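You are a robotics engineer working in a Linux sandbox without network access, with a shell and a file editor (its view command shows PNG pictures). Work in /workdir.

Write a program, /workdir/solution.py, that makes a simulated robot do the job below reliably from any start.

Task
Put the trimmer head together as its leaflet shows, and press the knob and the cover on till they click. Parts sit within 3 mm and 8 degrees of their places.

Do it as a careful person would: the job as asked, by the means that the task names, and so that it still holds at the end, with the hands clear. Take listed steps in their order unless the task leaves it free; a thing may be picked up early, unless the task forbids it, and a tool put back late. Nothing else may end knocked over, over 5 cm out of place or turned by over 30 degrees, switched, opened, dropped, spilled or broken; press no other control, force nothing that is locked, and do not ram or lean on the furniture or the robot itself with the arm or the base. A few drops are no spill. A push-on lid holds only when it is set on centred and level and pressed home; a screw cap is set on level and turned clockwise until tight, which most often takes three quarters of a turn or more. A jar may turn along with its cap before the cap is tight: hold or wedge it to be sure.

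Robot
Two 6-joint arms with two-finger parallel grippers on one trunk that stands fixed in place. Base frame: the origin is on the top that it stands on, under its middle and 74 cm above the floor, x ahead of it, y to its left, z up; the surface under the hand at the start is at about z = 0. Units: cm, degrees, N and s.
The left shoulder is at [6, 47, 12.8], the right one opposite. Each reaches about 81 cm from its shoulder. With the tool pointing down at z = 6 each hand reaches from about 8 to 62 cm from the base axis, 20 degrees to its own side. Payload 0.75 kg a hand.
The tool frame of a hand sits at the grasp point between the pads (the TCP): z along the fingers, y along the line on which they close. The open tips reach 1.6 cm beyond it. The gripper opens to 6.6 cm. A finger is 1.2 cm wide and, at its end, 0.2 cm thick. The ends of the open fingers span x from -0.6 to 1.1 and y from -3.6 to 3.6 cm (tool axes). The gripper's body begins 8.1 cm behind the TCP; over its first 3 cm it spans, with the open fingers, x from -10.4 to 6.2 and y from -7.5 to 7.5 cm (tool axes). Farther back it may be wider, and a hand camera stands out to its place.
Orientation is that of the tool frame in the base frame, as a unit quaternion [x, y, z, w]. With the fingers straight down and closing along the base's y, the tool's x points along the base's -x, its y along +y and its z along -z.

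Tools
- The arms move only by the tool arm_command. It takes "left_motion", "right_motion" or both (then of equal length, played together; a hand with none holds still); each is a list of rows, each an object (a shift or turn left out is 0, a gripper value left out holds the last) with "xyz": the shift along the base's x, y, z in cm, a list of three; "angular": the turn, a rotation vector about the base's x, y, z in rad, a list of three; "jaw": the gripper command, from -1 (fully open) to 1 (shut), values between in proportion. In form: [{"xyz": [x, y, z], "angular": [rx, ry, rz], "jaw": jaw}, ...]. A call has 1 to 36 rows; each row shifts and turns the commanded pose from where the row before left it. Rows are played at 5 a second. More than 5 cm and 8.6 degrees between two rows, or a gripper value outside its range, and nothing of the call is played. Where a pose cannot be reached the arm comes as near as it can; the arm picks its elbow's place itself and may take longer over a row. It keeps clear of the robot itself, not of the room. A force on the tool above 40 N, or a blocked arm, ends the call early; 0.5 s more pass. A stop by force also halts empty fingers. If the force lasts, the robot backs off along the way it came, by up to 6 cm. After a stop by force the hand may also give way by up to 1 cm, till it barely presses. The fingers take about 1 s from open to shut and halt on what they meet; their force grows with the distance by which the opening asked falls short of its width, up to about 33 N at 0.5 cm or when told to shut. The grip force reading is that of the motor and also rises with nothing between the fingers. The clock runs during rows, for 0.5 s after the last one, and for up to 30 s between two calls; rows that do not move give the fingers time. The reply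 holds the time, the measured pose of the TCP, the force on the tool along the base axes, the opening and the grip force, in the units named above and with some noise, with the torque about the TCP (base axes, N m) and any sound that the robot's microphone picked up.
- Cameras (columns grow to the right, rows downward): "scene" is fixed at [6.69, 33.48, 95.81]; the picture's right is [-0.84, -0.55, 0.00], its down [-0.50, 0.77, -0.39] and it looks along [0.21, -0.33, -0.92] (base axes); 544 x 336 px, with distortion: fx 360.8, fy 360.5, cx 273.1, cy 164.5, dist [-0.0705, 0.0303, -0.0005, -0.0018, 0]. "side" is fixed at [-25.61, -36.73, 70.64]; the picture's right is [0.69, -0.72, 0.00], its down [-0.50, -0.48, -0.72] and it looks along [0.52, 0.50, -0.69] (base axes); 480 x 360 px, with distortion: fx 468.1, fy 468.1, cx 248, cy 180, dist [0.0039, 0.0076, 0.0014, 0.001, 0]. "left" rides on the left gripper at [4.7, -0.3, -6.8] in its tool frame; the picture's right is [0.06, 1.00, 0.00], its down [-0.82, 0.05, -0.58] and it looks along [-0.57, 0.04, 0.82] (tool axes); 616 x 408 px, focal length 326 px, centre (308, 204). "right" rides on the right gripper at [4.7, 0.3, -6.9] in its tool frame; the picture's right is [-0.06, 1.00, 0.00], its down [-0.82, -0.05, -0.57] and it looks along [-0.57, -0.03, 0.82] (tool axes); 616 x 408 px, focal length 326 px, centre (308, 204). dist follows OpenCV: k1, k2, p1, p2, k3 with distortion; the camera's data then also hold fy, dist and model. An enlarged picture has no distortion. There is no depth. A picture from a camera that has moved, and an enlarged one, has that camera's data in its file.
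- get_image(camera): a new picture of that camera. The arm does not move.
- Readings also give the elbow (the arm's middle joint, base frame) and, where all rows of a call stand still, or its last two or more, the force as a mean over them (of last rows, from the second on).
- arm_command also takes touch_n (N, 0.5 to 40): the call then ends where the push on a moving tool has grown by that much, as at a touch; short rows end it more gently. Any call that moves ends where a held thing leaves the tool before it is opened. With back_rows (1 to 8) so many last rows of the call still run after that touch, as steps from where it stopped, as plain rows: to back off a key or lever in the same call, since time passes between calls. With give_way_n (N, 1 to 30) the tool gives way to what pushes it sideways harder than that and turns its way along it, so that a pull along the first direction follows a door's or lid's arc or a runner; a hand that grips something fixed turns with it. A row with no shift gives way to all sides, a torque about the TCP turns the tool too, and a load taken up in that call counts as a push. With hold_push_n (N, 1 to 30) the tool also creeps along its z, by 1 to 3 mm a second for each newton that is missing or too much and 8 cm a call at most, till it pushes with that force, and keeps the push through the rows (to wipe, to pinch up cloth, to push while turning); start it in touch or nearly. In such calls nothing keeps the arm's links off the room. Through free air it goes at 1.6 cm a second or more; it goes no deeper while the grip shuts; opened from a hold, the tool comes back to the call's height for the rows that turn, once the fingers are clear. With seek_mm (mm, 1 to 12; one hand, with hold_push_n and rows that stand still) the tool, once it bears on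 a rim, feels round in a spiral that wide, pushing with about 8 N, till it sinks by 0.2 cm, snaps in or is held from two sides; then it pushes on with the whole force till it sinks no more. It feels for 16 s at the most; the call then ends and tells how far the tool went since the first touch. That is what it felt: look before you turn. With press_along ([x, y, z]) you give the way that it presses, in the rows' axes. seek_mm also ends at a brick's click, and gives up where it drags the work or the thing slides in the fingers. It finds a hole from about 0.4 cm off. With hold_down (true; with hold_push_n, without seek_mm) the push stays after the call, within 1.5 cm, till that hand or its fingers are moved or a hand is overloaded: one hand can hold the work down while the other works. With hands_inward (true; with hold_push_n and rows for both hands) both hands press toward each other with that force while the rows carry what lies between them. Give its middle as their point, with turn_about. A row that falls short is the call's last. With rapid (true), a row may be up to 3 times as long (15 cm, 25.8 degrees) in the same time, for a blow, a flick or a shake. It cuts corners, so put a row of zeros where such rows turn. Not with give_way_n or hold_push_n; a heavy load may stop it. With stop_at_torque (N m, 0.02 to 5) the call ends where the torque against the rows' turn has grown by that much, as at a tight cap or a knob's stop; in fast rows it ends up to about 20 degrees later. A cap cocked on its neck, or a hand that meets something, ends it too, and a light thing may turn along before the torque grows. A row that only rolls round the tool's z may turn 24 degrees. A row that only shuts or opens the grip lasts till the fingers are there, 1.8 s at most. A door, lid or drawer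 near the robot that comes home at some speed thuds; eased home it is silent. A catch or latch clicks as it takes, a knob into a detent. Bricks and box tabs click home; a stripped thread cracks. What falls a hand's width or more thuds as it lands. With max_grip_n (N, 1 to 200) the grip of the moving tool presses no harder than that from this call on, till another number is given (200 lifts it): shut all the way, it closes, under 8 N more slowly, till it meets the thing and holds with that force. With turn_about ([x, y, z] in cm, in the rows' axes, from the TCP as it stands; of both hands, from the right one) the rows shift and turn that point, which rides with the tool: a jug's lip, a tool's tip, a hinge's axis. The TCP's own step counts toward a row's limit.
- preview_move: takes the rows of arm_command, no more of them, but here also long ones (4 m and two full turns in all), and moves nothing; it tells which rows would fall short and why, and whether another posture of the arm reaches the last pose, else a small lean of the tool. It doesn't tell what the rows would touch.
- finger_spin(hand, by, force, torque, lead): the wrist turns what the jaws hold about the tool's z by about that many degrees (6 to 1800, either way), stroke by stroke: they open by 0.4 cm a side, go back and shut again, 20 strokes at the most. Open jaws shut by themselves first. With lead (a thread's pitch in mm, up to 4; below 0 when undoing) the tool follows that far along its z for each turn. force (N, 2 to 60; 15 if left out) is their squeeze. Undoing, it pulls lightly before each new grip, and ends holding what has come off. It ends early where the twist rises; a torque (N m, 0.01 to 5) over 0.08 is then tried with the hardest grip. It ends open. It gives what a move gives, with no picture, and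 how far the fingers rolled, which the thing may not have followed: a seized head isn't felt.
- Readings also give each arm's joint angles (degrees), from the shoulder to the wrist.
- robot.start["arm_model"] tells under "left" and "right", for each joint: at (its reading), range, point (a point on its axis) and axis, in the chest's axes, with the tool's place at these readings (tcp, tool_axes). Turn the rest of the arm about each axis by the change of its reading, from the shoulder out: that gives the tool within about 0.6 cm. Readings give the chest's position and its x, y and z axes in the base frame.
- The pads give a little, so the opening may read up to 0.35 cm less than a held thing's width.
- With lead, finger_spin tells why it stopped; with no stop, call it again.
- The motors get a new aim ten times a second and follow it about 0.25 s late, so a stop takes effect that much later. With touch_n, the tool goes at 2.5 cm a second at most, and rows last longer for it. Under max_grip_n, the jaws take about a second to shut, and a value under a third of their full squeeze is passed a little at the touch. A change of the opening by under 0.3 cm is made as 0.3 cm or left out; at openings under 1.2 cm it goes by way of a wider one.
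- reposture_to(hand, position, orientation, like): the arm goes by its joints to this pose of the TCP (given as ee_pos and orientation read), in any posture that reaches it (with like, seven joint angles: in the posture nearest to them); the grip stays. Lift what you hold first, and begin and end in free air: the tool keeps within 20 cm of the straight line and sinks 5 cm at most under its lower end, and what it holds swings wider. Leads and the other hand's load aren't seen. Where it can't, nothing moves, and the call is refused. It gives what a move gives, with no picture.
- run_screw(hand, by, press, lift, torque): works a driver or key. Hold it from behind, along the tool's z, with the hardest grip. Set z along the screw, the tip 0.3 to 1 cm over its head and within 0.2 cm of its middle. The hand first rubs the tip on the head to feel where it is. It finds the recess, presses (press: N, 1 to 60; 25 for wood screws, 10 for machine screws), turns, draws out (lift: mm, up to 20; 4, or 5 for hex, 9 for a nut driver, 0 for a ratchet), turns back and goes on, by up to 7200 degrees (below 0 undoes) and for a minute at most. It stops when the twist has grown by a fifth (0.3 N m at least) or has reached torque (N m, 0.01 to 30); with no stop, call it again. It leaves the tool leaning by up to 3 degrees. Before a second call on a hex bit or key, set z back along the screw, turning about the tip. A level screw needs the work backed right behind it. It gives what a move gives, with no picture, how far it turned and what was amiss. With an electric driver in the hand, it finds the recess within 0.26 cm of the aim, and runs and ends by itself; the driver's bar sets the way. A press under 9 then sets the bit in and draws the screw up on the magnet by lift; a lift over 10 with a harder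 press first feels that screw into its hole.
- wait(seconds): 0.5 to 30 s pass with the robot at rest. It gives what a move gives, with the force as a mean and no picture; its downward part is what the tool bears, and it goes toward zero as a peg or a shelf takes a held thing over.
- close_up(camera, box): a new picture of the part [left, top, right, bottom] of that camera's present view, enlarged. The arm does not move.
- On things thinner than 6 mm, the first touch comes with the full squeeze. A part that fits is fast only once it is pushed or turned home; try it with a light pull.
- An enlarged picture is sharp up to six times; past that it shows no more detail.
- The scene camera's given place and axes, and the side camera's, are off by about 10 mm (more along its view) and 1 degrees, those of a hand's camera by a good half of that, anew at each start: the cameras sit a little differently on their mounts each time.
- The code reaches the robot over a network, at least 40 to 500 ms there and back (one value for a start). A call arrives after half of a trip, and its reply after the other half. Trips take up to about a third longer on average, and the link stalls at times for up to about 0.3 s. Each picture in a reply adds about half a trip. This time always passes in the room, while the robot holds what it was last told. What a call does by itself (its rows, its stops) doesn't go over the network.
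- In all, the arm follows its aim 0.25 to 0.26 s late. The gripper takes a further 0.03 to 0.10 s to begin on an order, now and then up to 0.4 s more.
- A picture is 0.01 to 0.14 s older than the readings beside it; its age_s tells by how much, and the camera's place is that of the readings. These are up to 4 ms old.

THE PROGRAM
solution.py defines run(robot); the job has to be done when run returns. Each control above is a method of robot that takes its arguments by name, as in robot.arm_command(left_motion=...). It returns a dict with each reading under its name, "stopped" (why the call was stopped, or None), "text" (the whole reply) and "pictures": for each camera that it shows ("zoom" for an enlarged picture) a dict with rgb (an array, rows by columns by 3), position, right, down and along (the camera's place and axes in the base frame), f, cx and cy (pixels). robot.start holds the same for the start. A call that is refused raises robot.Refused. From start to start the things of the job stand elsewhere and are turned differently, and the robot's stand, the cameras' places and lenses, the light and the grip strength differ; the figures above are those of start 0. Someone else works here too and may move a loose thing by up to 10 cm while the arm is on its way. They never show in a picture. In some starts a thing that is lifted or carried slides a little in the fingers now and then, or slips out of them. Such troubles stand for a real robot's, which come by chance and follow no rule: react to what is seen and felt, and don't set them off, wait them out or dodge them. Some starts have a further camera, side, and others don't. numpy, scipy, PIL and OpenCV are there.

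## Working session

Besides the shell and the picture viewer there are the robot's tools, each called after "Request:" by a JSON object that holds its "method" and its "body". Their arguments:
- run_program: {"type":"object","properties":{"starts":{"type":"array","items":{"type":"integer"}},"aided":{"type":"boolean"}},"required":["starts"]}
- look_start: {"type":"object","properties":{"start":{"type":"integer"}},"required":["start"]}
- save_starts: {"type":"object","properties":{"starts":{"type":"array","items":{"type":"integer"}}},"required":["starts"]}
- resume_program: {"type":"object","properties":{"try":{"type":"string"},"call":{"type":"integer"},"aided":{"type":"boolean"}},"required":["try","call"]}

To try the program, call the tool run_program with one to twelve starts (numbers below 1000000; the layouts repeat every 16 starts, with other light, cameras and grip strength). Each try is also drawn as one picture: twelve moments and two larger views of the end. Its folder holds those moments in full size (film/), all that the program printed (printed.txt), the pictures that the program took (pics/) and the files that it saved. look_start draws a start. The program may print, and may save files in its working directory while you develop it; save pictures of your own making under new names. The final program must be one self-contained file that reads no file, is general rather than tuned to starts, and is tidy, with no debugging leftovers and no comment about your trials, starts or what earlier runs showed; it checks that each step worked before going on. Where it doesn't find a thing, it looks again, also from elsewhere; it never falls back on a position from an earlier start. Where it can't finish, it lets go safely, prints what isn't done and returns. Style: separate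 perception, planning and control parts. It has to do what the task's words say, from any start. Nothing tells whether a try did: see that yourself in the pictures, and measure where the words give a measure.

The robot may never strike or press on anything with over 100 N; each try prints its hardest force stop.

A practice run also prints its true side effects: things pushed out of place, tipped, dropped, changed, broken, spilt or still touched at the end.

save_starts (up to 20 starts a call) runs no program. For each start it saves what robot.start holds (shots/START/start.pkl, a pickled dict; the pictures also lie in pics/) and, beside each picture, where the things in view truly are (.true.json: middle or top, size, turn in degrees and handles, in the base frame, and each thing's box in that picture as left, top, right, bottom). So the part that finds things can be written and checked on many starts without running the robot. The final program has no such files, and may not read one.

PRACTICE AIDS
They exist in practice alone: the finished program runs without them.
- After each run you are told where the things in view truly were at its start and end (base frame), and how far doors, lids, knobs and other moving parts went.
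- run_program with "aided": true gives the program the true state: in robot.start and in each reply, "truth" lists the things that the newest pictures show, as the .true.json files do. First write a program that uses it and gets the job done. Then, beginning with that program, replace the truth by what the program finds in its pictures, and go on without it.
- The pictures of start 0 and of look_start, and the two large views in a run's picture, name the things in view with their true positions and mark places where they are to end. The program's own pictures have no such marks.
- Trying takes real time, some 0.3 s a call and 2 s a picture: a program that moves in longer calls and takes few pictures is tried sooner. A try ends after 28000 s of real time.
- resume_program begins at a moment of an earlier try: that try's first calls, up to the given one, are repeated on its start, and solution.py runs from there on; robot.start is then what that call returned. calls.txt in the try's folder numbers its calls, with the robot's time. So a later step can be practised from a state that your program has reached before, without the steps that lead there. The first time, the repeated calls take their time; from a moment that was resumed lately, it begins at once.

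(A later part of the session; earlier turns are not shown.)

Request:
{"method": "run_program", "body": {"starts": [0,4,7,8], "aided": true}}

```text
start 0: the program ran to its end; ended at 1567 s after 738 calls; force stops 0; side effects: none; picture: runs/026_start0/film.png
truly, at the start (base frame, cm): trimmer head housing middle [32.8, -1.7, 1.9], turned -78.0 degrees; line eyelet middle [39.1, 20.3, 0.9], turned 9.0 degrees; line eyelet middle [16.6, 15.1, 0.9], turned -136.0 degrees; drive hub middle [23.3, 3.3, 1.1], turned 161.0 degrees; bump spring middle [29.5, 9.1, 1.3], turned 8.0 degrees; wound spool middle [21.3, 29.7, 2.2], turned -94.0 degrees; bump knob middle [43.9, -10.6, 1.4], turned -23.0 degrees; spool cover middle [15.0, -13.4, 1.3], turned -38.0 degrees; trimmer head leaflet middle [61.4, -5.8, 13.3], turned -98.0 degrees
truly, at the end (base frame, cm): trimmer head housing middle [32.5, -2.6, 1.9], turned -83.0 degrees; line eyelet middle [32.0, 2.2, 2.9], turned 97.0 degrees; line eyelet middle [33.1, -7.4, 2.9], turned 97.0 degrees; drive hub middle [32.6, -2.6, 1.5], turned 157.0 degrees; bump spring middle [32.5, -2.6, 3.1], turned 13.0 degrees; wound spool middle [32.5, -2.6, 3.1], turned -72.0 degrees; bump knob middle [32.5, -2.6, 5.0], turned -16.0 degrees; spool cover middle [32.5, -2.6, 4.3], turned -83.0 degrees
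Taking a step up again: the eyelet does not go in
The trimmer head is together.
calls 739 clock 1348.4 cpu 150 zeros [-0.5 -0.1 -0.4  0.6  2.5  1.4] [ 0.5 -0.   0.  -0.2 -0.7 -1.8]

start 4: the program ran to its end; ended at 888 s after 444 calls; force stops 0; side effects: none; picture: runs/026_start4/film.png
truly, at the start (base frame, cm): trimmer head housing middle [28.9, -2.7, 1.9], turned 167.0 degrees; line eyelet middle [38.9, 3.0, 0.9], turned 13.0 degrees; line eyelet middle [16.6, 0.7, 0.9], turned 161.0 degrees; drive hub middle [38.4, -2.6, 1.1], turned 50.0 degrees; bump spring middle [31.7, 19.2, 1.3], turned 47.0 degrees; wound spool middle [21.9, 33.1, 2.2], turned -98.0 degrees; bump knob middle [18.4, -18.6, 1.4], turned -133.0 degrees; spool cover middle [53.3, -20.0, 1.3], turned 67.0 degrees; trimmer head leaflet middle [65.7, 12.3, 13.3], turned -79.0 degrees
truly, at the end (base frame, cm): trimmer head housing middle [28.5, -2.3, 1.9], turned 165.0 degrees; line eyelet middle [33.2, -3.6, 2.9], turned -15.0 degrees; line eyelet middle [23.8, -1.1, 2.9], turned -15.0 degrees; drive hub middle [28.5, -2.3, 1.5], turned -15.0 degrees; bump spring middle [28.5, -2.3, 3.1], turned 12.0 degrees; wound spool middle [28.5, -2.3, 3.1], turned -112.0 degrees; bump knob middle [28.5, -2.3, 5.0], turned -163.0 degrees; spool cover middle [28.5, -2.3, 4.3], turned 165.0 degrees
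The trimmer head is together.
calls 445 clock 685.6 cpu 113 zeros [-0.   0.  -0.  -0.3 -0.6 -2.2] [-1.2 -0.4  0.5  4.4 -1.2 -1.9]

start 7: the program ran to its end; ended at 943 s after 513 calls; force stops 0; side effects: none; picture: runs/026_start7/film.png
truly, at the start (base frame, cm): trimmer head housing middle [36.6, 23.9, 1.9], turned -48.0 degrees; line eyelet middle [16.7, 9.5, 0.9], turned 106.0 degrees; line eyelet middle [22.5, 22.8, 0.9], turned 59.0 degrees; drive hub middle [44.1, 5.7, 1.1], turned -92.0 degrees; bump spring middle [33.9, 11.1, 1.3], turned 137.0 degrees; wound spool middle [22.0, 39.9, 2.2], turned -73.0 degrees; bump knob middle [32.4, 2.3, 1.4], turned 74.0 degrees; spool cover middle [28.9, -22.4, 1.4], turned -78.0 degrees; trimmer head leaflet middle [59.2, -7.7, 13.3], turned -83.0 degrees
truly, at the end (base frame, cm): trimmer head housing middle [36.7, 23.8, 1.9], turned -47.0 degrees; line eyelet middle [33.4, 27.3, 2.9], turned -47.0 degrees; wound spool middle [36.7, 23.8, 3.1], turned -89.0 degrees; bump knob middle [36.7, 23.8, 5.0], turned 87.0 degrees; spool cover middle [36.7, 23.8, 4.3], turned -47.0 degrees
The trimmer head is together.
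calls 514 clock 943.0 cpu 137 zeros [-0.2 -0.4 -0.2 -0.7  0.6 -3.8] [-1.  -0.2 -0.5  4.4 -0.6 -0.5]

start 8: the program ran to its end; ended at 937 s after 511 calls; force stops 0; side effects: none; picture: runs/026_start8/film.png
truly, at the start (base frame, cm): trimmer head housing middle [32.0, 1.1, 1.9], turned 97.0 degrees; line eyelet middle [33.3, 29.2, 0.9], turned -65.0 degrees; line eyelet middle [24.3, 12.2, 0.9], turned -119.0 degrees; drive hub middle [21.5, -1.9, 1.1], turned -45.0 degrees; bump spring middle [21.5, 4.9, 1.3], turned -169.0 degrees; wound spool middle [42.1, 17.5, 2.2], turned 107.0 degrees; bump knob middle [27.1, -15.0, 1.4], turned -81.0 degrees; spool cover middle [39.9, -14.0, 1.3], turned 111.0 degrees; trimmer head leaflet middle [61.6, -4.5, 13.3], turned -85.0 degrees
truly, at the end (base frame, cm): trimmer head housing middle [32.1, 1.1, 1.9], turned 95.0 degrees; line eyelet middle [32.5, -3.8, 2.9], turned 96.0 degrees; line eyelet middle [31.6, 5.9, 2.9], turned -85.0 degrees; drive hub middle [32.1, 1.1, 1.5], turned -25.0 degrees; bump spring middle [32.1, 1.1, 3.1], turned -135.0 degrees; wound spool middle [32.1, 1.1, 3.1], turned 96.0 degrees; bump knob middle [32.1, 1.1, 5.0], turned -76.0 degrees; spool cover middle [32.1, 1.1, 4.3], turned 96.0 degrees
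Taking a step up again: the spring is not where it was
The trimmer head is together.
calls 512 clock 754.5 cpu 137 zeros [-2.2 -0.1 -0.   5.9  0.9  0.1] [ 0.3  0.2  0.1 -0.3 -1.   3.5]
```

View /workdir/runs/026_start4/film.png

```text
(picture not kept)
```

```bash
cd /workdir; cp -r src tmp/src_bak3; awk '/TAKE.*spool/{f=1} f' runs/026_start4/notes.txt | cut -c1-175
```

```text
[286] TAKE left spool   cpu 68
[287]     l 17r tip [22.17 33.3  12.75] w6.58 [2.4, -2.2, 0.0]  
[289]   find#126 l spool REST 0.80 n282 at [22.02 33.23 -0.02] yaw 0.0 d [-0.06  0.02 -0.02] [-0.   0.1  0. ]
[290]     l 7r tip [21.87 32.98  5.11] w5.38 [1.4, -1.5, 2.0]  
[291]     l 4r tip [22.03 33.11  5.38] w5.38 [-0.2, -0.8, -0.9]  
[292]   find#127 l spool REST 0.81 n275 at [22.03 33.25 -0.03] yaw 0.0 d [ 0.01  0.01 -0.03] [-0.   0.1 -0. ]
[293]     l 7r tip [22.25 33.13  2.95] w5.38 [-0.4, -1.6, 2.4]  
[294]     l 4r tip [22.16 33.06  3.06] w5.38 [1.2, -0.5, 0.6]  
[295]     l 4r tip [22.11 33.07  3.02] w5.38 [2.7, -2.7, -0.8]  
[296]     l 4r tip [22.08 33.13  3.01] w5.38 [0.8, -2.5, -0.3]  
[297]     l 4r tip [22.1  33.21  2.99] w5.38 [0.7, -1.0, -0.9]  
[298]   find#128 l spool REST 0.81 n331 at [22.04 33.23 -0.02] yaw 0.0 d [ 0.01 -0.01 -0.02] [-0.   0.1 -0. ]
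[299]     l 6r tip [22.08 33.19  3.01] w3.35 [2.2, 0.9, 0.4]  
[300]   find#129 l spool REST 0.83 n317 at [22.02 33.22 -0.01] yaw 0.0 d [-0.01 -0.01 -0.01] [ 0. -0.  0.]
[301]     l 5r tip [21.97 33.22  4.67] w3.35 [-0.6, -1.1, -4.9]  part [21.92 33.24  1.66] t0.2 y-0.4 
[301] FIT left  cpu 70
[301] PEER left  cpu 70
[302]     l 19r tip [33.17  4.9   9.68] w3.35 [-6.0, 9.7, -2.5]  part [33.12  4.98  6.67] t0.4 y-16.3 
[303]   find#130 l spool HELD 0.83 n317 at [33.09  4.93  6.62] yaw -16.4 d [ 0.01  0.04 -0.  ] [ 0.  -0.1 -0. ]
[303]   find#131 l spool HELD 0.83 n317 at [33.09  4.93  6.62] yaw -16.4 d [ 0.01  0.04 -0.  ] [ 0.  -0.1 -0. ]
[304]   find#132 l housing REST 0.77 n283 at [28.76 -2.12  0.02] yaw -16.1 d [-0.06  0.14  0.02] [ 0.2 -0.1  0.1]
[305]     l 7r tip [28.64 -2.41  9.89] w3.35 [0.9, -1.9, 1.2]  part [28.61 -2.33  6.88] t0.2 y-16.3 
[306]     l 6r tip [28.88 -1.97  7.73] w3.35 [-0.1, -1.3, -2.0]  part [28.82 -1.85  4.72] t0.6 y-16.0 
[307]     l 4r tip [28.72 -2.16  7.88] w3.35 [0.5, -4.0, -0.3]  part [28.65 -2.07  4.86] t0.7 y-16.1 
[308]     l 4r tip [28.8  -2.2   7.86] w3.35 [3.4, -7.2, 0.1]  part [28.73 -2.11  4.85] t0.5 y-16.0 
[309]     l 4r tip [28.93 -2.08  7.87] w3.35 [1.7, -6.4, -0.4]  part [28.89 -1.98  4.85] t0.2 y-15.9 
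[310]     l 4r tip [28.78 -2.04  7.96] w3.35 [-4.1, 6.9, -3.2]  part [28.71 -1.93  4.94] t0.6 y-15.9 
[311]     l 4r tip [28.95 -2.03  8.02] w3.35 [-4.0, 11.6, -3.4]  part [28.91 -1.92  5.01] t0.3 y-16.0 
[312]     l 4r tip [28.83 -2.2   8.04] w3.35 [-1.4, 2.7, -2.7]  part [28.77 -2.11  5.03] t0.4 y-16.2 
[313]   find#133 l spool HELD 0.81 n317 at [28.75 -2.15  5.01] yaw -16.2 d [ 0.  0. -0.] [-0. -0. -0.]
[313]   find#134 l spool HELD 0.81 n317 at [28.75 -2.15  5.01] yaw -16.2 d [ 0.  0. -0.] [-0. -0. -0.]
[314]   find#135 l housing REST 0.00 n0 at [28.76 -2.12  0.  ] yaw -16.1 d [ 0. -0.  0.] [ 0. -0.  0.]
[315]     l 4r tip [28.94 -2.09  7.63] w3.35 [4.5, -7.5, 1.5]  part [28.9  -2.    4.61] t0.1 y-15.9 
[316]     l 4r tip [28.94 -2.25  7.67] w3.35 [4.2, -5.8, 0.4]  part [28.9  -2.18  4.66] t0.3 y-15.9 
[317]     l 4r tip [28.84 -2.27  7.6 ] w3.35 [4.8, -9.0, 0.9]  part [28.8  -2.2   4.59] t0.3 y-16.1 
[318]     l 4r tip [28.85 -2.26  7.6 ] w3.35 [3.7, -6.6, -0.1]  part [28.8  -2.19  4.58] t0.3 y-16.1 
[319]     l 4r tip [28.77 -2.1   7.51] w3.35 [-0.6, 2.2, -1.6]  part [28.72 -2.01  4.49] t0.3 y-16.3 
[320]     l 4r tip [28.79 -2.11  7.62] w3.35 [2.3, -2.0, -0.1]  part [28.73 -2.01  4.6 ] t0.3 y-15.9 
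[321]     l 4r tip [28.83 -2.19  7.63] w3.35 [3.6, -7.9, -0.5]  part [28.78 -2.11  4.61] t0.2 y-16.3 
[322]     l 7r tip [28.72 -1.9   6.95] w3.35 [0.4, -0.6, -0.8]  part [28.66 -1.78  3.93] t0.7 y-15.8 
[323]     l 7r tip [28.77 -1.87  6.35] w3.35 [-6.3, 12.3, -1.2]  part [28.71 -1.75  3.34] t0.7 y-15.9 
[324]     l 7r tip [28.79 -2.05  5.7 ] w3.35 [-0.9, -0.9, 0.7]  part [28.74 -1.94  2.68] t0.5 y-15.9 
[325]     l 7r tip [28.78 -2.06  5.24] w3.35 [-0.3, 0.9, -0.4]  part [28.74 -1.97  2.22] t0.2 y-16.0 
[326]     l 7r tip [28.89 -2.17  5.07] w3.35 [-1.1, 1.2, 1.2]  part [28.85 -2.09  2.05] t0.1 y-15.6 
[327]     l 7r tip [28.82 -2.03  4.42] w3.35 [-0.6, 1.5, 0.4]  part [28.77 -1.91  1.41] t0.5 y-15.8 
[328]     l 7r tip [28.83 -2.11  4.12] w3.35 [2.5, -6.6, 1.0]  part [28.79 -2.01  1.1 ] t0.2 y-16.0 
[329]   find#136 l spool HELD 0.84 n321 at [28.86 -2.22  1.11] yaw -16.0 d [ 0.1  -0.17  0.02] [-2.9 -1.7 -0. ]
[329]   find#137 l spool HELD 0.84 n321 at [28.86 -2.22  1.11] yaw -16.0 d [ 0.1  -0.17  0.02] [-2.9 -1.7 -0. ]
[329]   find#138 l housing REST 0.85 n239 at [28.8  -2.11  0.02] yaw -16.1 d [0.04 0.   0.02] [-0.1 -0.1 -0. ]
[329] PUSH_HOME left  cpu 72
[330]     l 4r tip [28.79 -2.03  3.98] w3.35 [-5.8, 11.7, 0.6]  part [28.76 -1.94  0.98] t0.2 y-16.2 
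[331]     l 4r tip [28.77 -2.1   4.07] w3.35 [-4.3, 7.6, -2.2]  part [28.73 -2.01  1.07] t0.3 y-16.2 
[331] LET_GO left cpu 72
[332]     l 6r tip [28.86 -2.15  4.09] w4.75 [0.1, 1.0, 0.0]  
[333]     l 7r tip [28.84 -2.11  6.41] w4.75 [-2.1, 0.6, -5.0]  
[333] SITS left spool cpu 72
[334]     l 6r tip [28.12 -0.46 14.73] w6.6 [2.0, -6.0, -1.0]  
[336]   find#139 l housing REST 0.78 n869 at [28.82 -2.09 -0.02] yaw -15.9 d [ 0.02  0.03 -0.02] [-0.1 -1.3  0.3]
[337]   find#140 l spool SEAT 0.77 n519 at [28.66 -2.03  0.77] yaw -15.9 d [-0.14  0.06 -0.17] [0.2 1.2 0. ]
[337] TAKE right knob   cpu 80
[338]     l 28r tip [27.3  47.08 26.73] w6.6 [5.2, 0.2, 3.7]  
[339]     r 15r tip [ 18.58 -18.47  10.69] w6.6 [-1.7, -4.3, -0.9]  
[341]   find#141 r knob REST 0.82 n299 at [ 18.6  -18.48   0.05] yaw 0.0 d [0.01 0.09 0.05] [ 0.2 -0.1  0. ]
[342]     r 7r tip [ 18.68 -18.53   3.73] w6.6 [1.5, 3.1, 2.6]  
[344]   find#142 r knob REST 0.80 n359 at [ 18.62 -18.5   -0.04] yaw -0.0 d [ 0.02 -0.02 -0.04] [ 0.3 -0.1 -0. ]
[345]     r 8r tip [ 18.7  -18.41   0.86] w6.6 [1.3, 2.6, 2.3]  
[346]     r 4r tip [ 18.54 -18.57   0.94] w6.6 [-0.7, -0.7, -2.2]  
[347]     r 4r tip [ 18.62 -18.45   0.94] w6.6 [0.1, 1.2, -2.4]  
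[349]   find#143 r knob REST 0.83 n401 at [ 18.59 -18.49  -0.07] yaw 0.0 d [-0.02  0.01 -0.07] [ 0.3 -0.1  0. ]
[350]     r 6r tip [ 18.62 -18.48   0.99] w4.33 [-1.1, -4.6, 0.3]  
[352]   find#144 r knob REST 0.82 n385 at [ 18.66 -18.52  -0.04] yaw 0.0 d [ 0.07 -0.04 -0.04] [ 0.2 -0.2 -0. ]
[353]     r 5r tip [ 18.56 -18.47   2.57] w4.33 [-0.8, -0.9, -5.2]  part [ 18.6  -18.51   1.58] t0.3 y0.4 
[353] FIT right  cpu 82
[353] PEER right  cpu 82
[354]     r 15r tip [28.61 -2.01  8.87] w4.33 [-3.8, -7.4, -0.7]  part [28.65 -2.07  7.88] t1.2 y-30.9 
[356]   find#145 r knob HELD 0.84 n354 at [28.68 -2.06  7.53] yaw -31.0 d [ 0.    0.05 -0.34] [ 0.1 -0.8  0. ]
[356]   find#146 r knob HELD 0.84 n354 at [28.68 -2.06  7.53] yaw -31.0 d [ 0.    0.05 -0.34] [ 0.1 -0.8  0. ]
[357]   find#147 r housing PROP 0.83 n294 at [28.77 -2.06  0.01] yaw -16.4 d [-0.05  0.03  0.02] [ 0.5 -0.3 -0.5]
[358]     r 3r tip [28.45 -2.04  8.97] w4.33 [6.1, 13.3, 0.7]  part [28.48 -2.04  7.64] t1.5 y-31.3 
[359]     r 6r tip [28.5  -2.    7.43] w4.33 [1.4, 2.7, 2.2]  part [28.55 -2.    6.11] t1.9 y-31.6 
[360]     r 4r tip [28.55 -2.09  7.4 ] w4.33 [2.9, 5.7, -0.4]  part [28.59 -2.09  6.07] t2.0 y-31.2 
[362]   find#148 r knob HELD 0.84 n364 at [28.61 -2.16  6.05] yaw -31.3 d [-0.  0. -0.] [0. 0. 0.]
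[362]   find#149 r knob HELD 0.84 n364 at [28.61 -2.16  6.05] yaw -31.3 d [-0.  0. -0.] [0. 0. 0.]
[363]   find#150 r housing PROP 0.82 n331 at [28.8  -2.04 -0.03] yaw -16.7 d [ 0.03  0.02 -0.04] [ 0.2  0.  -0.3]
[364]     r 5r tip [28.62 -2.28  6.79] w4.33 [0.7, 3.0, 2.3]  part [28.66 -2.28  5.47] t1.8 y-32.1 
[365]     r 4r tip [28.6  -2.14  7.11] w4.33 [-3.8, -9.6, -2.7]  part [28.64 -2.14  5.78] t1.5 y-31.8 
[366]     r 4r tip [28.65 -2.03  7.26] w4.33 [-2.9, -6.4, -0.7]  part [28.69 -2.02  5.93] t1.7 y-31.9 
[367]     r 4r tip [28.72 -1.89  7.28] w4.33 [0.8, 3.4, 0.5]  part [28.76 -1.87  5.96] t2.0 y-31.4 
[368]     r 4r tip [28.68 -1.84  7.27] w4.33 [0.9, 2.6, -1.2]  part [28.72 -1.82  5.95] t2.0 y-31.4 
[369]     r 4r tip [28.63 -1.9   7.29] w4.33 [-1.7, -5.3, -0.8]  part [28.66 -1.88  5.97] t1.8 y-31.6 
[370]     r 4r tip [28.69 -1.87  7.32] w4.33 [-5.5, -8.6, -1.9]  part [28.73 -1.86  6.  ] t2.0 y-31.5 
[371]     r 4r tip [28.83 -1.8   7.33] w4.33 [-1.8, -5.9, -0.2]  part [28.87 -1.78  6.01] t2.3 y-31.6 
[372]     r 4r tip [28.82 -1.75  7.33] w4.33 [-2.5, -3.9, -1.1]  part [28.86 -1.73  6.01] t2.3 y-31.9 
[373]     r 4r tip [28.75 -1.84  7.32] w4.33 [-1.8, -2.7, -0.4]  part [28.78 -1.82  6.  ] t2.1 y-31.6 
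[374]     r 4r tip [28.77 -1.84  7.23] w4.33 [-0.6, -3.0, -0.5]  part [28.81 -1.82  5.91] t2.1 y-31.7 
[375]     r 7r tip [28.73 -2.01  7.06] w4.33 [-3.1, -4.5, -0.4]  part [28.77 -2.    5.73] t1.9 y-31.9 
[376]     r 7r tip [28.79 -1.89  6.59] w4.33 [1.0, 1.3, 1.6]  part [28.82 -1.88  5.27] t1.9 y-31.8 
[377]     r 7r tip [28.85 -1.79  6.38] w4.33 [2.3, 4.6, 1.3]  part [28.89 -1.78  5.05] t2.2 y-31.8 
[378]     r 8r tip [28.77 -1.89  6.07] w4.33 [-1.4, -3.2, -0.9]  part [28.81 -1.88  4.75] t2.1 y-32.1 
[379]     r 7r tip [28.77 -1.91  5.66] w4.33 [-2.6, -5.0, 0.4]  part [28.81 -1.9   4.34] t1.9 y-31.8 
[380]     r 7r tip [28.71 -2.    5.32] w4.33 [-2.7, -7.1, -2.3]  part [28.74 -1.99  4.  ] t1.7 y-31.9 
[381]     r 7r tip [28.8  -1.83  5.22] w4.33 [-0.4, 1.4, 1.6]  part [28.84 -1.81  3.9 ] t2.1 y-31.7 
[382]     r 4r tip [28.69 -1.93  5.09] w4.33 [-2.0, -4.4, 2.8]  part [28.72 -1.92  3.77] t1.6 y-31.7 
[384]   find#151 r knob HELD 0.84 n379 at [28.63 -2.05  3.74] yaw -31.6 d [-0.1  -0.09  0.02] [-3.3  3.7  0.1]
[384]   find#152 r knob HELD 0.77 n349 at [28.66 -2.02  3.92] yaw -31.7 d [-0.07 -0.06  0.19] [ 3.  -3.9  0. ]
[385]   find#153 r housing PROP 0.83 n399 at [28.69 -2.1   0.  ] yaw -16.1 d [-0.1  -0.06  0.03] [-0.9  0.8  0.6]
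[385] PUSH_HOME right  cpu 86
[386]     r 6r tip [28.68 -1.94  5.07] w4.3 [-3.4, -6.0, 2.9]  part [28.61 -2.02  3.76] t3.5 y-31.6 
[387]     r 4r tip [28.7  -1.9   4.99] w4.3 [2.1, 3.8, 13.8]  part [28.67 -1.92  3.68] t0.6 y-31.3 
[388]     r 4r tip [28.68 -1.9   4.98] w4.3 [-0.8, -4.5, 14.6]  part [28.64 -1.91  3.67] t0.9 y-31.5 
[389]     r 4r tip [28.67 -1.95  4.87] w4.3 [-0.7, -4.4, 17.1]  part [28.63 -1.96  3.56] t1.3 y-31.5 ['heard: snap']
[390]     r 4r tip [28.78 -1.99  4.91] w4.3 [-3.8, -7.8, -3.2]  part [28.75 -2.01  3.6 ] t0.4 y-30.9 
[390] LET_GO right cpu 86
[391]     r 6r tip [28.95 -1.83  4.92] w5.7 [1.4, 0.7, -0.3]  
[392]     r 7r tip [29.   -1.57  7.6 ] w5.7 [1.5, 4.0, -3.9]  
[392] SITS right knob cpu 86
[393]     r 6r tip [28.62 -3.33 13.23] w6.6 [-1.2, -0.9, -4.5]  
[395]   find#154 r housing REST 0.80 n976 at [28.72 -2.02 -0.02] yaw 164.5 d [ 0.03  0.07 -0.02] [  -1.6    0.2 -179.4]
[396]   find#155 r knob SEAT 0.82 n361 at [28.71 -2.14  3.36] yaw 149.5 d [-0.01 -0.12 -0.2 ] [ 0.1  0.  -0. ]
[396] TAKE right cover   cpu 96
[397]     r 14r tip [ 53.59 -19.66  10.96] w6.6 [-12.7, -6.8, -2.6]  
[399]   find#156 r cover REST 0.85 n414 at [ 53.56 -19.82  -0.05] yaw -112.9 d [ 0.06 -0.03 -0.05] [ 0.  -0.  -0.1]
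[400]     r 7r tip [ 53.57 -19.75   3.49] w6.6 [1.6, 1.4, 2.3]  
[401]   find#157 r cover REST 0.85 n415 at [ 53.55 -19.81  -0.02] yaw -113.0 d [-0.01  0.   -0.02] [ 0.  -0.  -0.1]
[402]     r 6r tip [ 53.48 -19.8    1.73] w6.6 [-0.1, -0.4, 1.2]  
[403]   find#158 r cover REST 0.82 n460 at [ 53.55 -19.81  -0.01] yaw -112.9 d [ 0.    0.01 -0.01] [ 0.1 -0.   0.1]
[404]     r 6r tip [ 53.41 -19.86   1.68] w5.33 [-3.0, -2.2, 1.6]  
[405]   find#159 r cover REST 0.84 n446 at [ 53.46 -19.87  -0.02] yaw -112.8 d [-0.09 -0.07 -0.02] [0.1 0.1 0.1]
[406]     r 5r tip [ 53.5  -19.83   2.9 ] w5.33 [12.2, 7.0, -2.8]  part [ 53.56 -19.84   1.22] t0.1 y-112.9 
[406] FIT right  cpu 97
[406] PEER right  cpu 97
[407]     r 23r tip [ 26.49 -10.33   9.42] w5.33 [3.8, 6.6, 0.6]  part [ 26.5  -10.29   7.75] t0.3 y-15.1 
[408]   find#160 r cover HELD 0.83 n446 at [ 26.57 -10.33   7.77] yaw -15.2 d [-0.05 -0.02 -0.  ] [-0.  0. -0.]
[408]   find#161 r cover HELD 0.83 n446 at [ 26.57 -10.33   7.77] yaw -15.2 d [-0.05 -0.02 -0.  ] [-0.  0. -0.]
[409]   find#162 r housing REST 0.80 n391 at [28.75 -2.07  0.02] yaw 163.8 d [ 0.02 -0.05  0.02] [ 0.1  0.2 -0.8]
[410]     r 7r tip [28.71 -2.18  9.53] w5.3 [-3.5, -7.0, -0.1]  part [28.66 -2.15  7.86] t0.4 y-16.1 
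[411]     r 7r tip [28.73 -2.13  7.8 ] w5.3 [-0.1, 2.1, 2.6]  part [28.69 -2.09  6.12] t0.1 y-16.2 
[412]   find#163 r cover HELD 0.83 n430 at [28.78 -2.14  5.92] yaw -13.5 d [ 0.  -0.  -0.2] [-0.1 -0.   2.8]
[412]   find#164 r cover HELD 0.82 n433 at [28.78 -2.14  5.92] yaw -13.5 d [ 0.  -0.  -0.2] [-0.  -0.1  2.8]
[413]   find#165 r housing REST 0.87 n104 at [28.81 -2.05  0.04] yaw 164.9 d [0.07 0.02 0.04] [ 0.  -0.   1.2]
[414]     r 4r tip [28.7  -2.12  7.52] w5.3 [-2.2, -4.6, 0.2]  part [28.66 -2.09  5.65] t0.1 y-16.0 
[415]     r 4r tip [28.76 -2.05  7.65] w5.3 [0.0, -0.2, -0.4]  part [28.72 -2.01  5.78] t0.1 y-16.1 
[416]     r 4r tip [28.83 -2.08  7.64] w5.3 [-2.4, -3.5, -2.1]  part [28.8  -2.04  5.76] t0.3 y-16.0 
[417]     r 4r tip [28.87 -2.01  7.65] w5.3 [0.6, 2.1, 0.0]  part [28.84 -1.97  5.77] t0.4 y-16.4 
[418]     r 4r tip [28.79 -2.06  7.58] w5.3 [-1.0, -0.4, -0.6]  part [28.75 -2.02  5.7 ] t0.3 y-16.3 
[419]     r 4r tip [28.84 -2.05  7.63] w5.3 [0.3, -0.3, -1.3]  part [28.81 -2.01  5.75] t0.4 y-16.1 
[420]     r 4r tip [28.78 -2.13  7.64] w5.3 [-2.5, -7.1, -2.6]  part [28.74 -2.1   5.76] t0.3 y-16.4 
[421]     r 4r tip [28.89 -1.9   7.66] w5.3 [2.1, 6.7, 1.6]  part [28.86 -1.85  5.78] t0.6 y-16.3 
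[422]     r 4r tip [28.83 -2.08  7.41] w5.3 [1.2, 3.7, 0.4]  part [28.8  -2.04  5.53] t0.4 y-16.4 
[423]     r 4r tip [28.74 -2.14  7.43] w5.3 [-1.4, -1.4, -1.1]  part [28.7  -2.1   5.55] t0.2 y-16.1 
[424]     r 4r tip [28.78 -2.16  7.46] w5.3 [-1.5, -2.3, -1.1]  part [28.75 -2.12  5.58] t0.3 y-16.1 
[425]     r 6r tip [28.73 -2.02  6.89] w5.3 [1.5, 4.4, 0.3]  part [28.69 -1.98  5.01] t0.1 y-16.1 
[426]     r 6r tip [28.74 -2.03  6.47] w5.3 [2.1, 7.3, 0.5]  part [28.7  -1.98  4.59] t0.4 y-16.1 
[427]     r 7r tip [28.78 -1.97  6.11] w5.3 [0.6, 2.1, 1.5]  part [28.74 -1.92  4.24] t0.4 y-16.1 
[428]     r 7r tip [28.73 -1.99  5.66] w5.3 [1.0, 3.4, 1.7]  part [28.69 -1.94  3.78] t0.2 y-16.2 
[429]     r 7r tip [28.73 -2.05  5.16] w5.3 [3.7, 7.0, 1.1]  part [28.69 -2.    3.29] t0.4 y-16.4 
[430]     r 7r tip [28.79 -2.    5.03] w5.3 [-1.1, -1.6, 3.0]  part [28.76 -1.95  3.16] t0.4 y-16.6 
[431]   find#166 r cover HELD 0.80 n329 at [28.87 -2.    3.14] yaw -16.8 d [ 0.   -0.01 -0.01] [ 0.2  0.  -0.1]
[431]   find#167 r cover HELD 0.80 n329 at [28.87 -2.    3.14] yaw -16.8 d [ 0.   -0.01 -0.01] [ 0.2  0.  -0.1]
[432]   find#168 r housing REST 0.85 n121 at [28.87 -2.    0.01] yaw 178.3 d [0.12 0.07 0.01] [ 0.   0.  14.6]
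[432] PUSH_HOME right  cpu 102
[433]     r 6r tip [28.78 -1.98  5.02] w5.28 [-1.5, 0.8, 3.9]  part [28.75 -1.93  3.14] t0.7 y-16.5 
[434]     r 4r tip [28.69 -2.03  5.01] w5.28 [0.0, -0.1, 7.9]  part [28.64 -1.99  3.12] t0.6 y-16.1 
[435]     r 4r tip [28.68 -2.03  4.99] w5.28 [0.3, -3.7, 13.9]  part [28.62 -1.97  3.11] t1.3 y-16.5 
[436]     r 4r tip [28.67 -2.02  4.99] w5.28 [4.8, 4.8, 20.2]  part [28.6  -1.96  3.11] t1.4 y-16.6 
[437]     r 4r tip [28.67 -2.02  4.92] w5.28 [5.0, 3.8, 22.3]  part [28.57 -1.95  3.05] t2.2 y-17.1 ['heard: snap']
[438]     r 4r tip [28.63 -2.1   4.84] w5.28 [1.0, 2.6, -1.3]  part [28.58 -2.06  2.95] t0.5 y-16.1 
[438] LET_GO right cpu 102
[439]     r 6r tip [28.72 -2.16  4.85] w6.58 [3.4, 7.5, -0.4]  
[440]     r 6r tip [28.68 -2.15  6.45] w6.58 [-0.2, 0.8, -3.5]  
[440] SITS right cover cpu 102
[441]     r 14r tip [28.66 -3.4  13.37] w6.58 [-2.2, -2.3, -3.8]  
[443]   find#169 r housing REST 0.82 n546 at [28.69 -2.11 -0.03] yaw -15.4 d [-0.06 -0.04 -0.03] [  -0.3    0.1 -179.2]
[444]   find#170 r cover SEAT 0.83 n409 at [28.59 -2.23  2.71] yaw 164.6 d [-0.1  -0.12 -0.29] [-0.1  0.1  0.1]
[445]     r 25r tip [ 27.62 -46.97  26.47] w6.58 [3.6, 0.7, 3.6]  
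```

```bash
cd /workdir && grep -n "TAKE\|SETBACK\|RECOVER\|SITS\|PUT" runs/026_start0/notes.txt | cut -c1-80; awk '/TAKE.*eyelet/{f++} f==1{print; n++} n>130{exit}' runs/026_start0/notes.txt | cut -c1-165
```

```text
168:[137] TAKE left eyelet   cpu 42
180:[152] PUT left  cpu 44
195:[163] TAKE right eyelet   cpu 47
409:[369] SETBACK the eyelet does not go in
410:[369] RECOVER cpu 58
414:[372] PUT right  cpu 58
431:[383] TAKE right eyelet   cpu 61
474:[424] SITS right eyelet cpu 65
478:[428] TAKE left eyelet   cpu 67
523:[469] SITS left eyelet cpu 71
527:[473] TAKE left hub   cpu 79
583:[525] SITS left hub cpu 83
587:[529] TAKE left spring   cpu 88
636:[574] SITS left spring cpu 94
640:[578] TAKE left spool   cpu 100
697:[628] SITS left spool cpu 105
701:[632] TAKE right knob   cpu 115
752:[682] SITS right knob cpu 121
756:[686] TAKE right cover   cpu 131
811:[734] SITS right cover cpu 137
[137] TAKE left eyelet   cpu 42
[138]     l 17r tip [16.23 14.93  9.67] w6.6 [-2.4, 5.7, -1.9]  
[140]   find#101 l eyelet REST 0.84 n120 at [16.25 15.21 -0.  ] yaw 44.7 d [-0.04  0.04 -0.  ] [ 0.1 -0.1 -0. ]
[141]     l 7r tip [16.24 15.04  2.74] w3.0 [0.3, -0.4, 2.4]  
[142]     l 4r tip [16.26 14.99  2.68] w3.0 [0.4, -5.1, -1.2]  
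[143]     l 4r tip [16.21 15.27  2.68] w3.0 [0.2, -2.6, -1.7]  
[145]   find#102 l eyelet REST 0.81 n178 at [16.22 15.24 -0.02] yaw 44.6 d [-0.03  0.03 -0.02] [ 0.1 -0.1 -0.1]
[146]     l 6r tip [16.26 15.24  0.43] w3.0 [0.4, -0.3, 2.6]  
[148]   find#103 l eyelet REST 0.82 n233 at [16.24 15.2   0.  ] yaw 44.7 d [ 0.02 -0.03  0.  ] [ 0.  -0.3  0.2]
[149]     l 6r tip [16.14 15.28  0.36] w0.88 [-0.5, -1.1, 4.2]  
[151]   find#104 l eyelet REST 0.82 n224 at [16.23 15.22 -0.04] yaw 44.2 d [-0.01  0.01 -0.04] [ 0.1 -0.1 -0.5]
[152]     l 5r tip [16.16 15.29  1.88] w0.88 [-0.2, 0.8, -4.5]  part [16.25 15.23  1.51] t0.1 y44.4 
[152] PUT left  cpu 44
[153]     l 21r tip [24.06 -7.17  1.89] w0.88 [-1.7, 5.5, 1.2]  part [24.13 -7.25  1.52] t0.0 y30.5 
[155]   find#105 l eyelet HELD 0.81 n199 at [24.12 -7.26  1.44] yaw 30.5 d [ 0.03 -0.02 -0.08] [-0.1 -0.5  0.2]
[155]   find#106 l eyelet HELD 0.81 n199 at [24.12 -7.26  1.44] yaw 30.5 d [ 0.03 -0.02 -0.08] [-0.1 -0.5  0.2]
[156]     l 5r tip [23.88 -7.41  1.01] w0.88 [-2.9, 11.1, 1.2]  part [23.98 -7.53  0.56] t0.3 y29.8 
[157]     l 8r tip [23.89 -7.38  0.38] w0.88 [1.0, 0.0, 4.7]  part [23.99 -7.49 -0.06] t0.1 y29.9 
[157] LET_GO left cpu 45
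[158]     l 6r tip [23.86 -7.22  0.02] w2.26 [-2.8, 8.3, 2.3]  
[159]     l 7r tip [23.8 -7.1  2.5] w2.28 [4.5, -13.9, -1.7]  
[160]     l 34r tip [27.51 47.13 26.84] w2.28 [2.6, -1.7, 2.2]  
[161]     r 16r tip [ 22.77 -10.65  22.6 ] w6.6 [-2.5, -6.6, -2.7]  
[162] SCAN right cpu 46
[163]   find#107 r eyelet REST 0.83 n143 at [24.03 -7.51 -0.01] yaw 29.8 d [ 0.03 -0.26 -0.01] [ 0.1 -0.1 29.8]
[163]   find#108 r hub REST 0.20 n365 at [23.44 -7.94 -0.  ] yaw 0.0 d [-0.56 -0.69 -0.  ] [ 0.1 -0.   0. ]
[163]   find#109 r spring REST 0.27 n464 at [24.04 -7.48  0.  ] yaw -100.4 d [ 0.04 -0.23  0.  ] [   0.2   -0.  -100.4]
```

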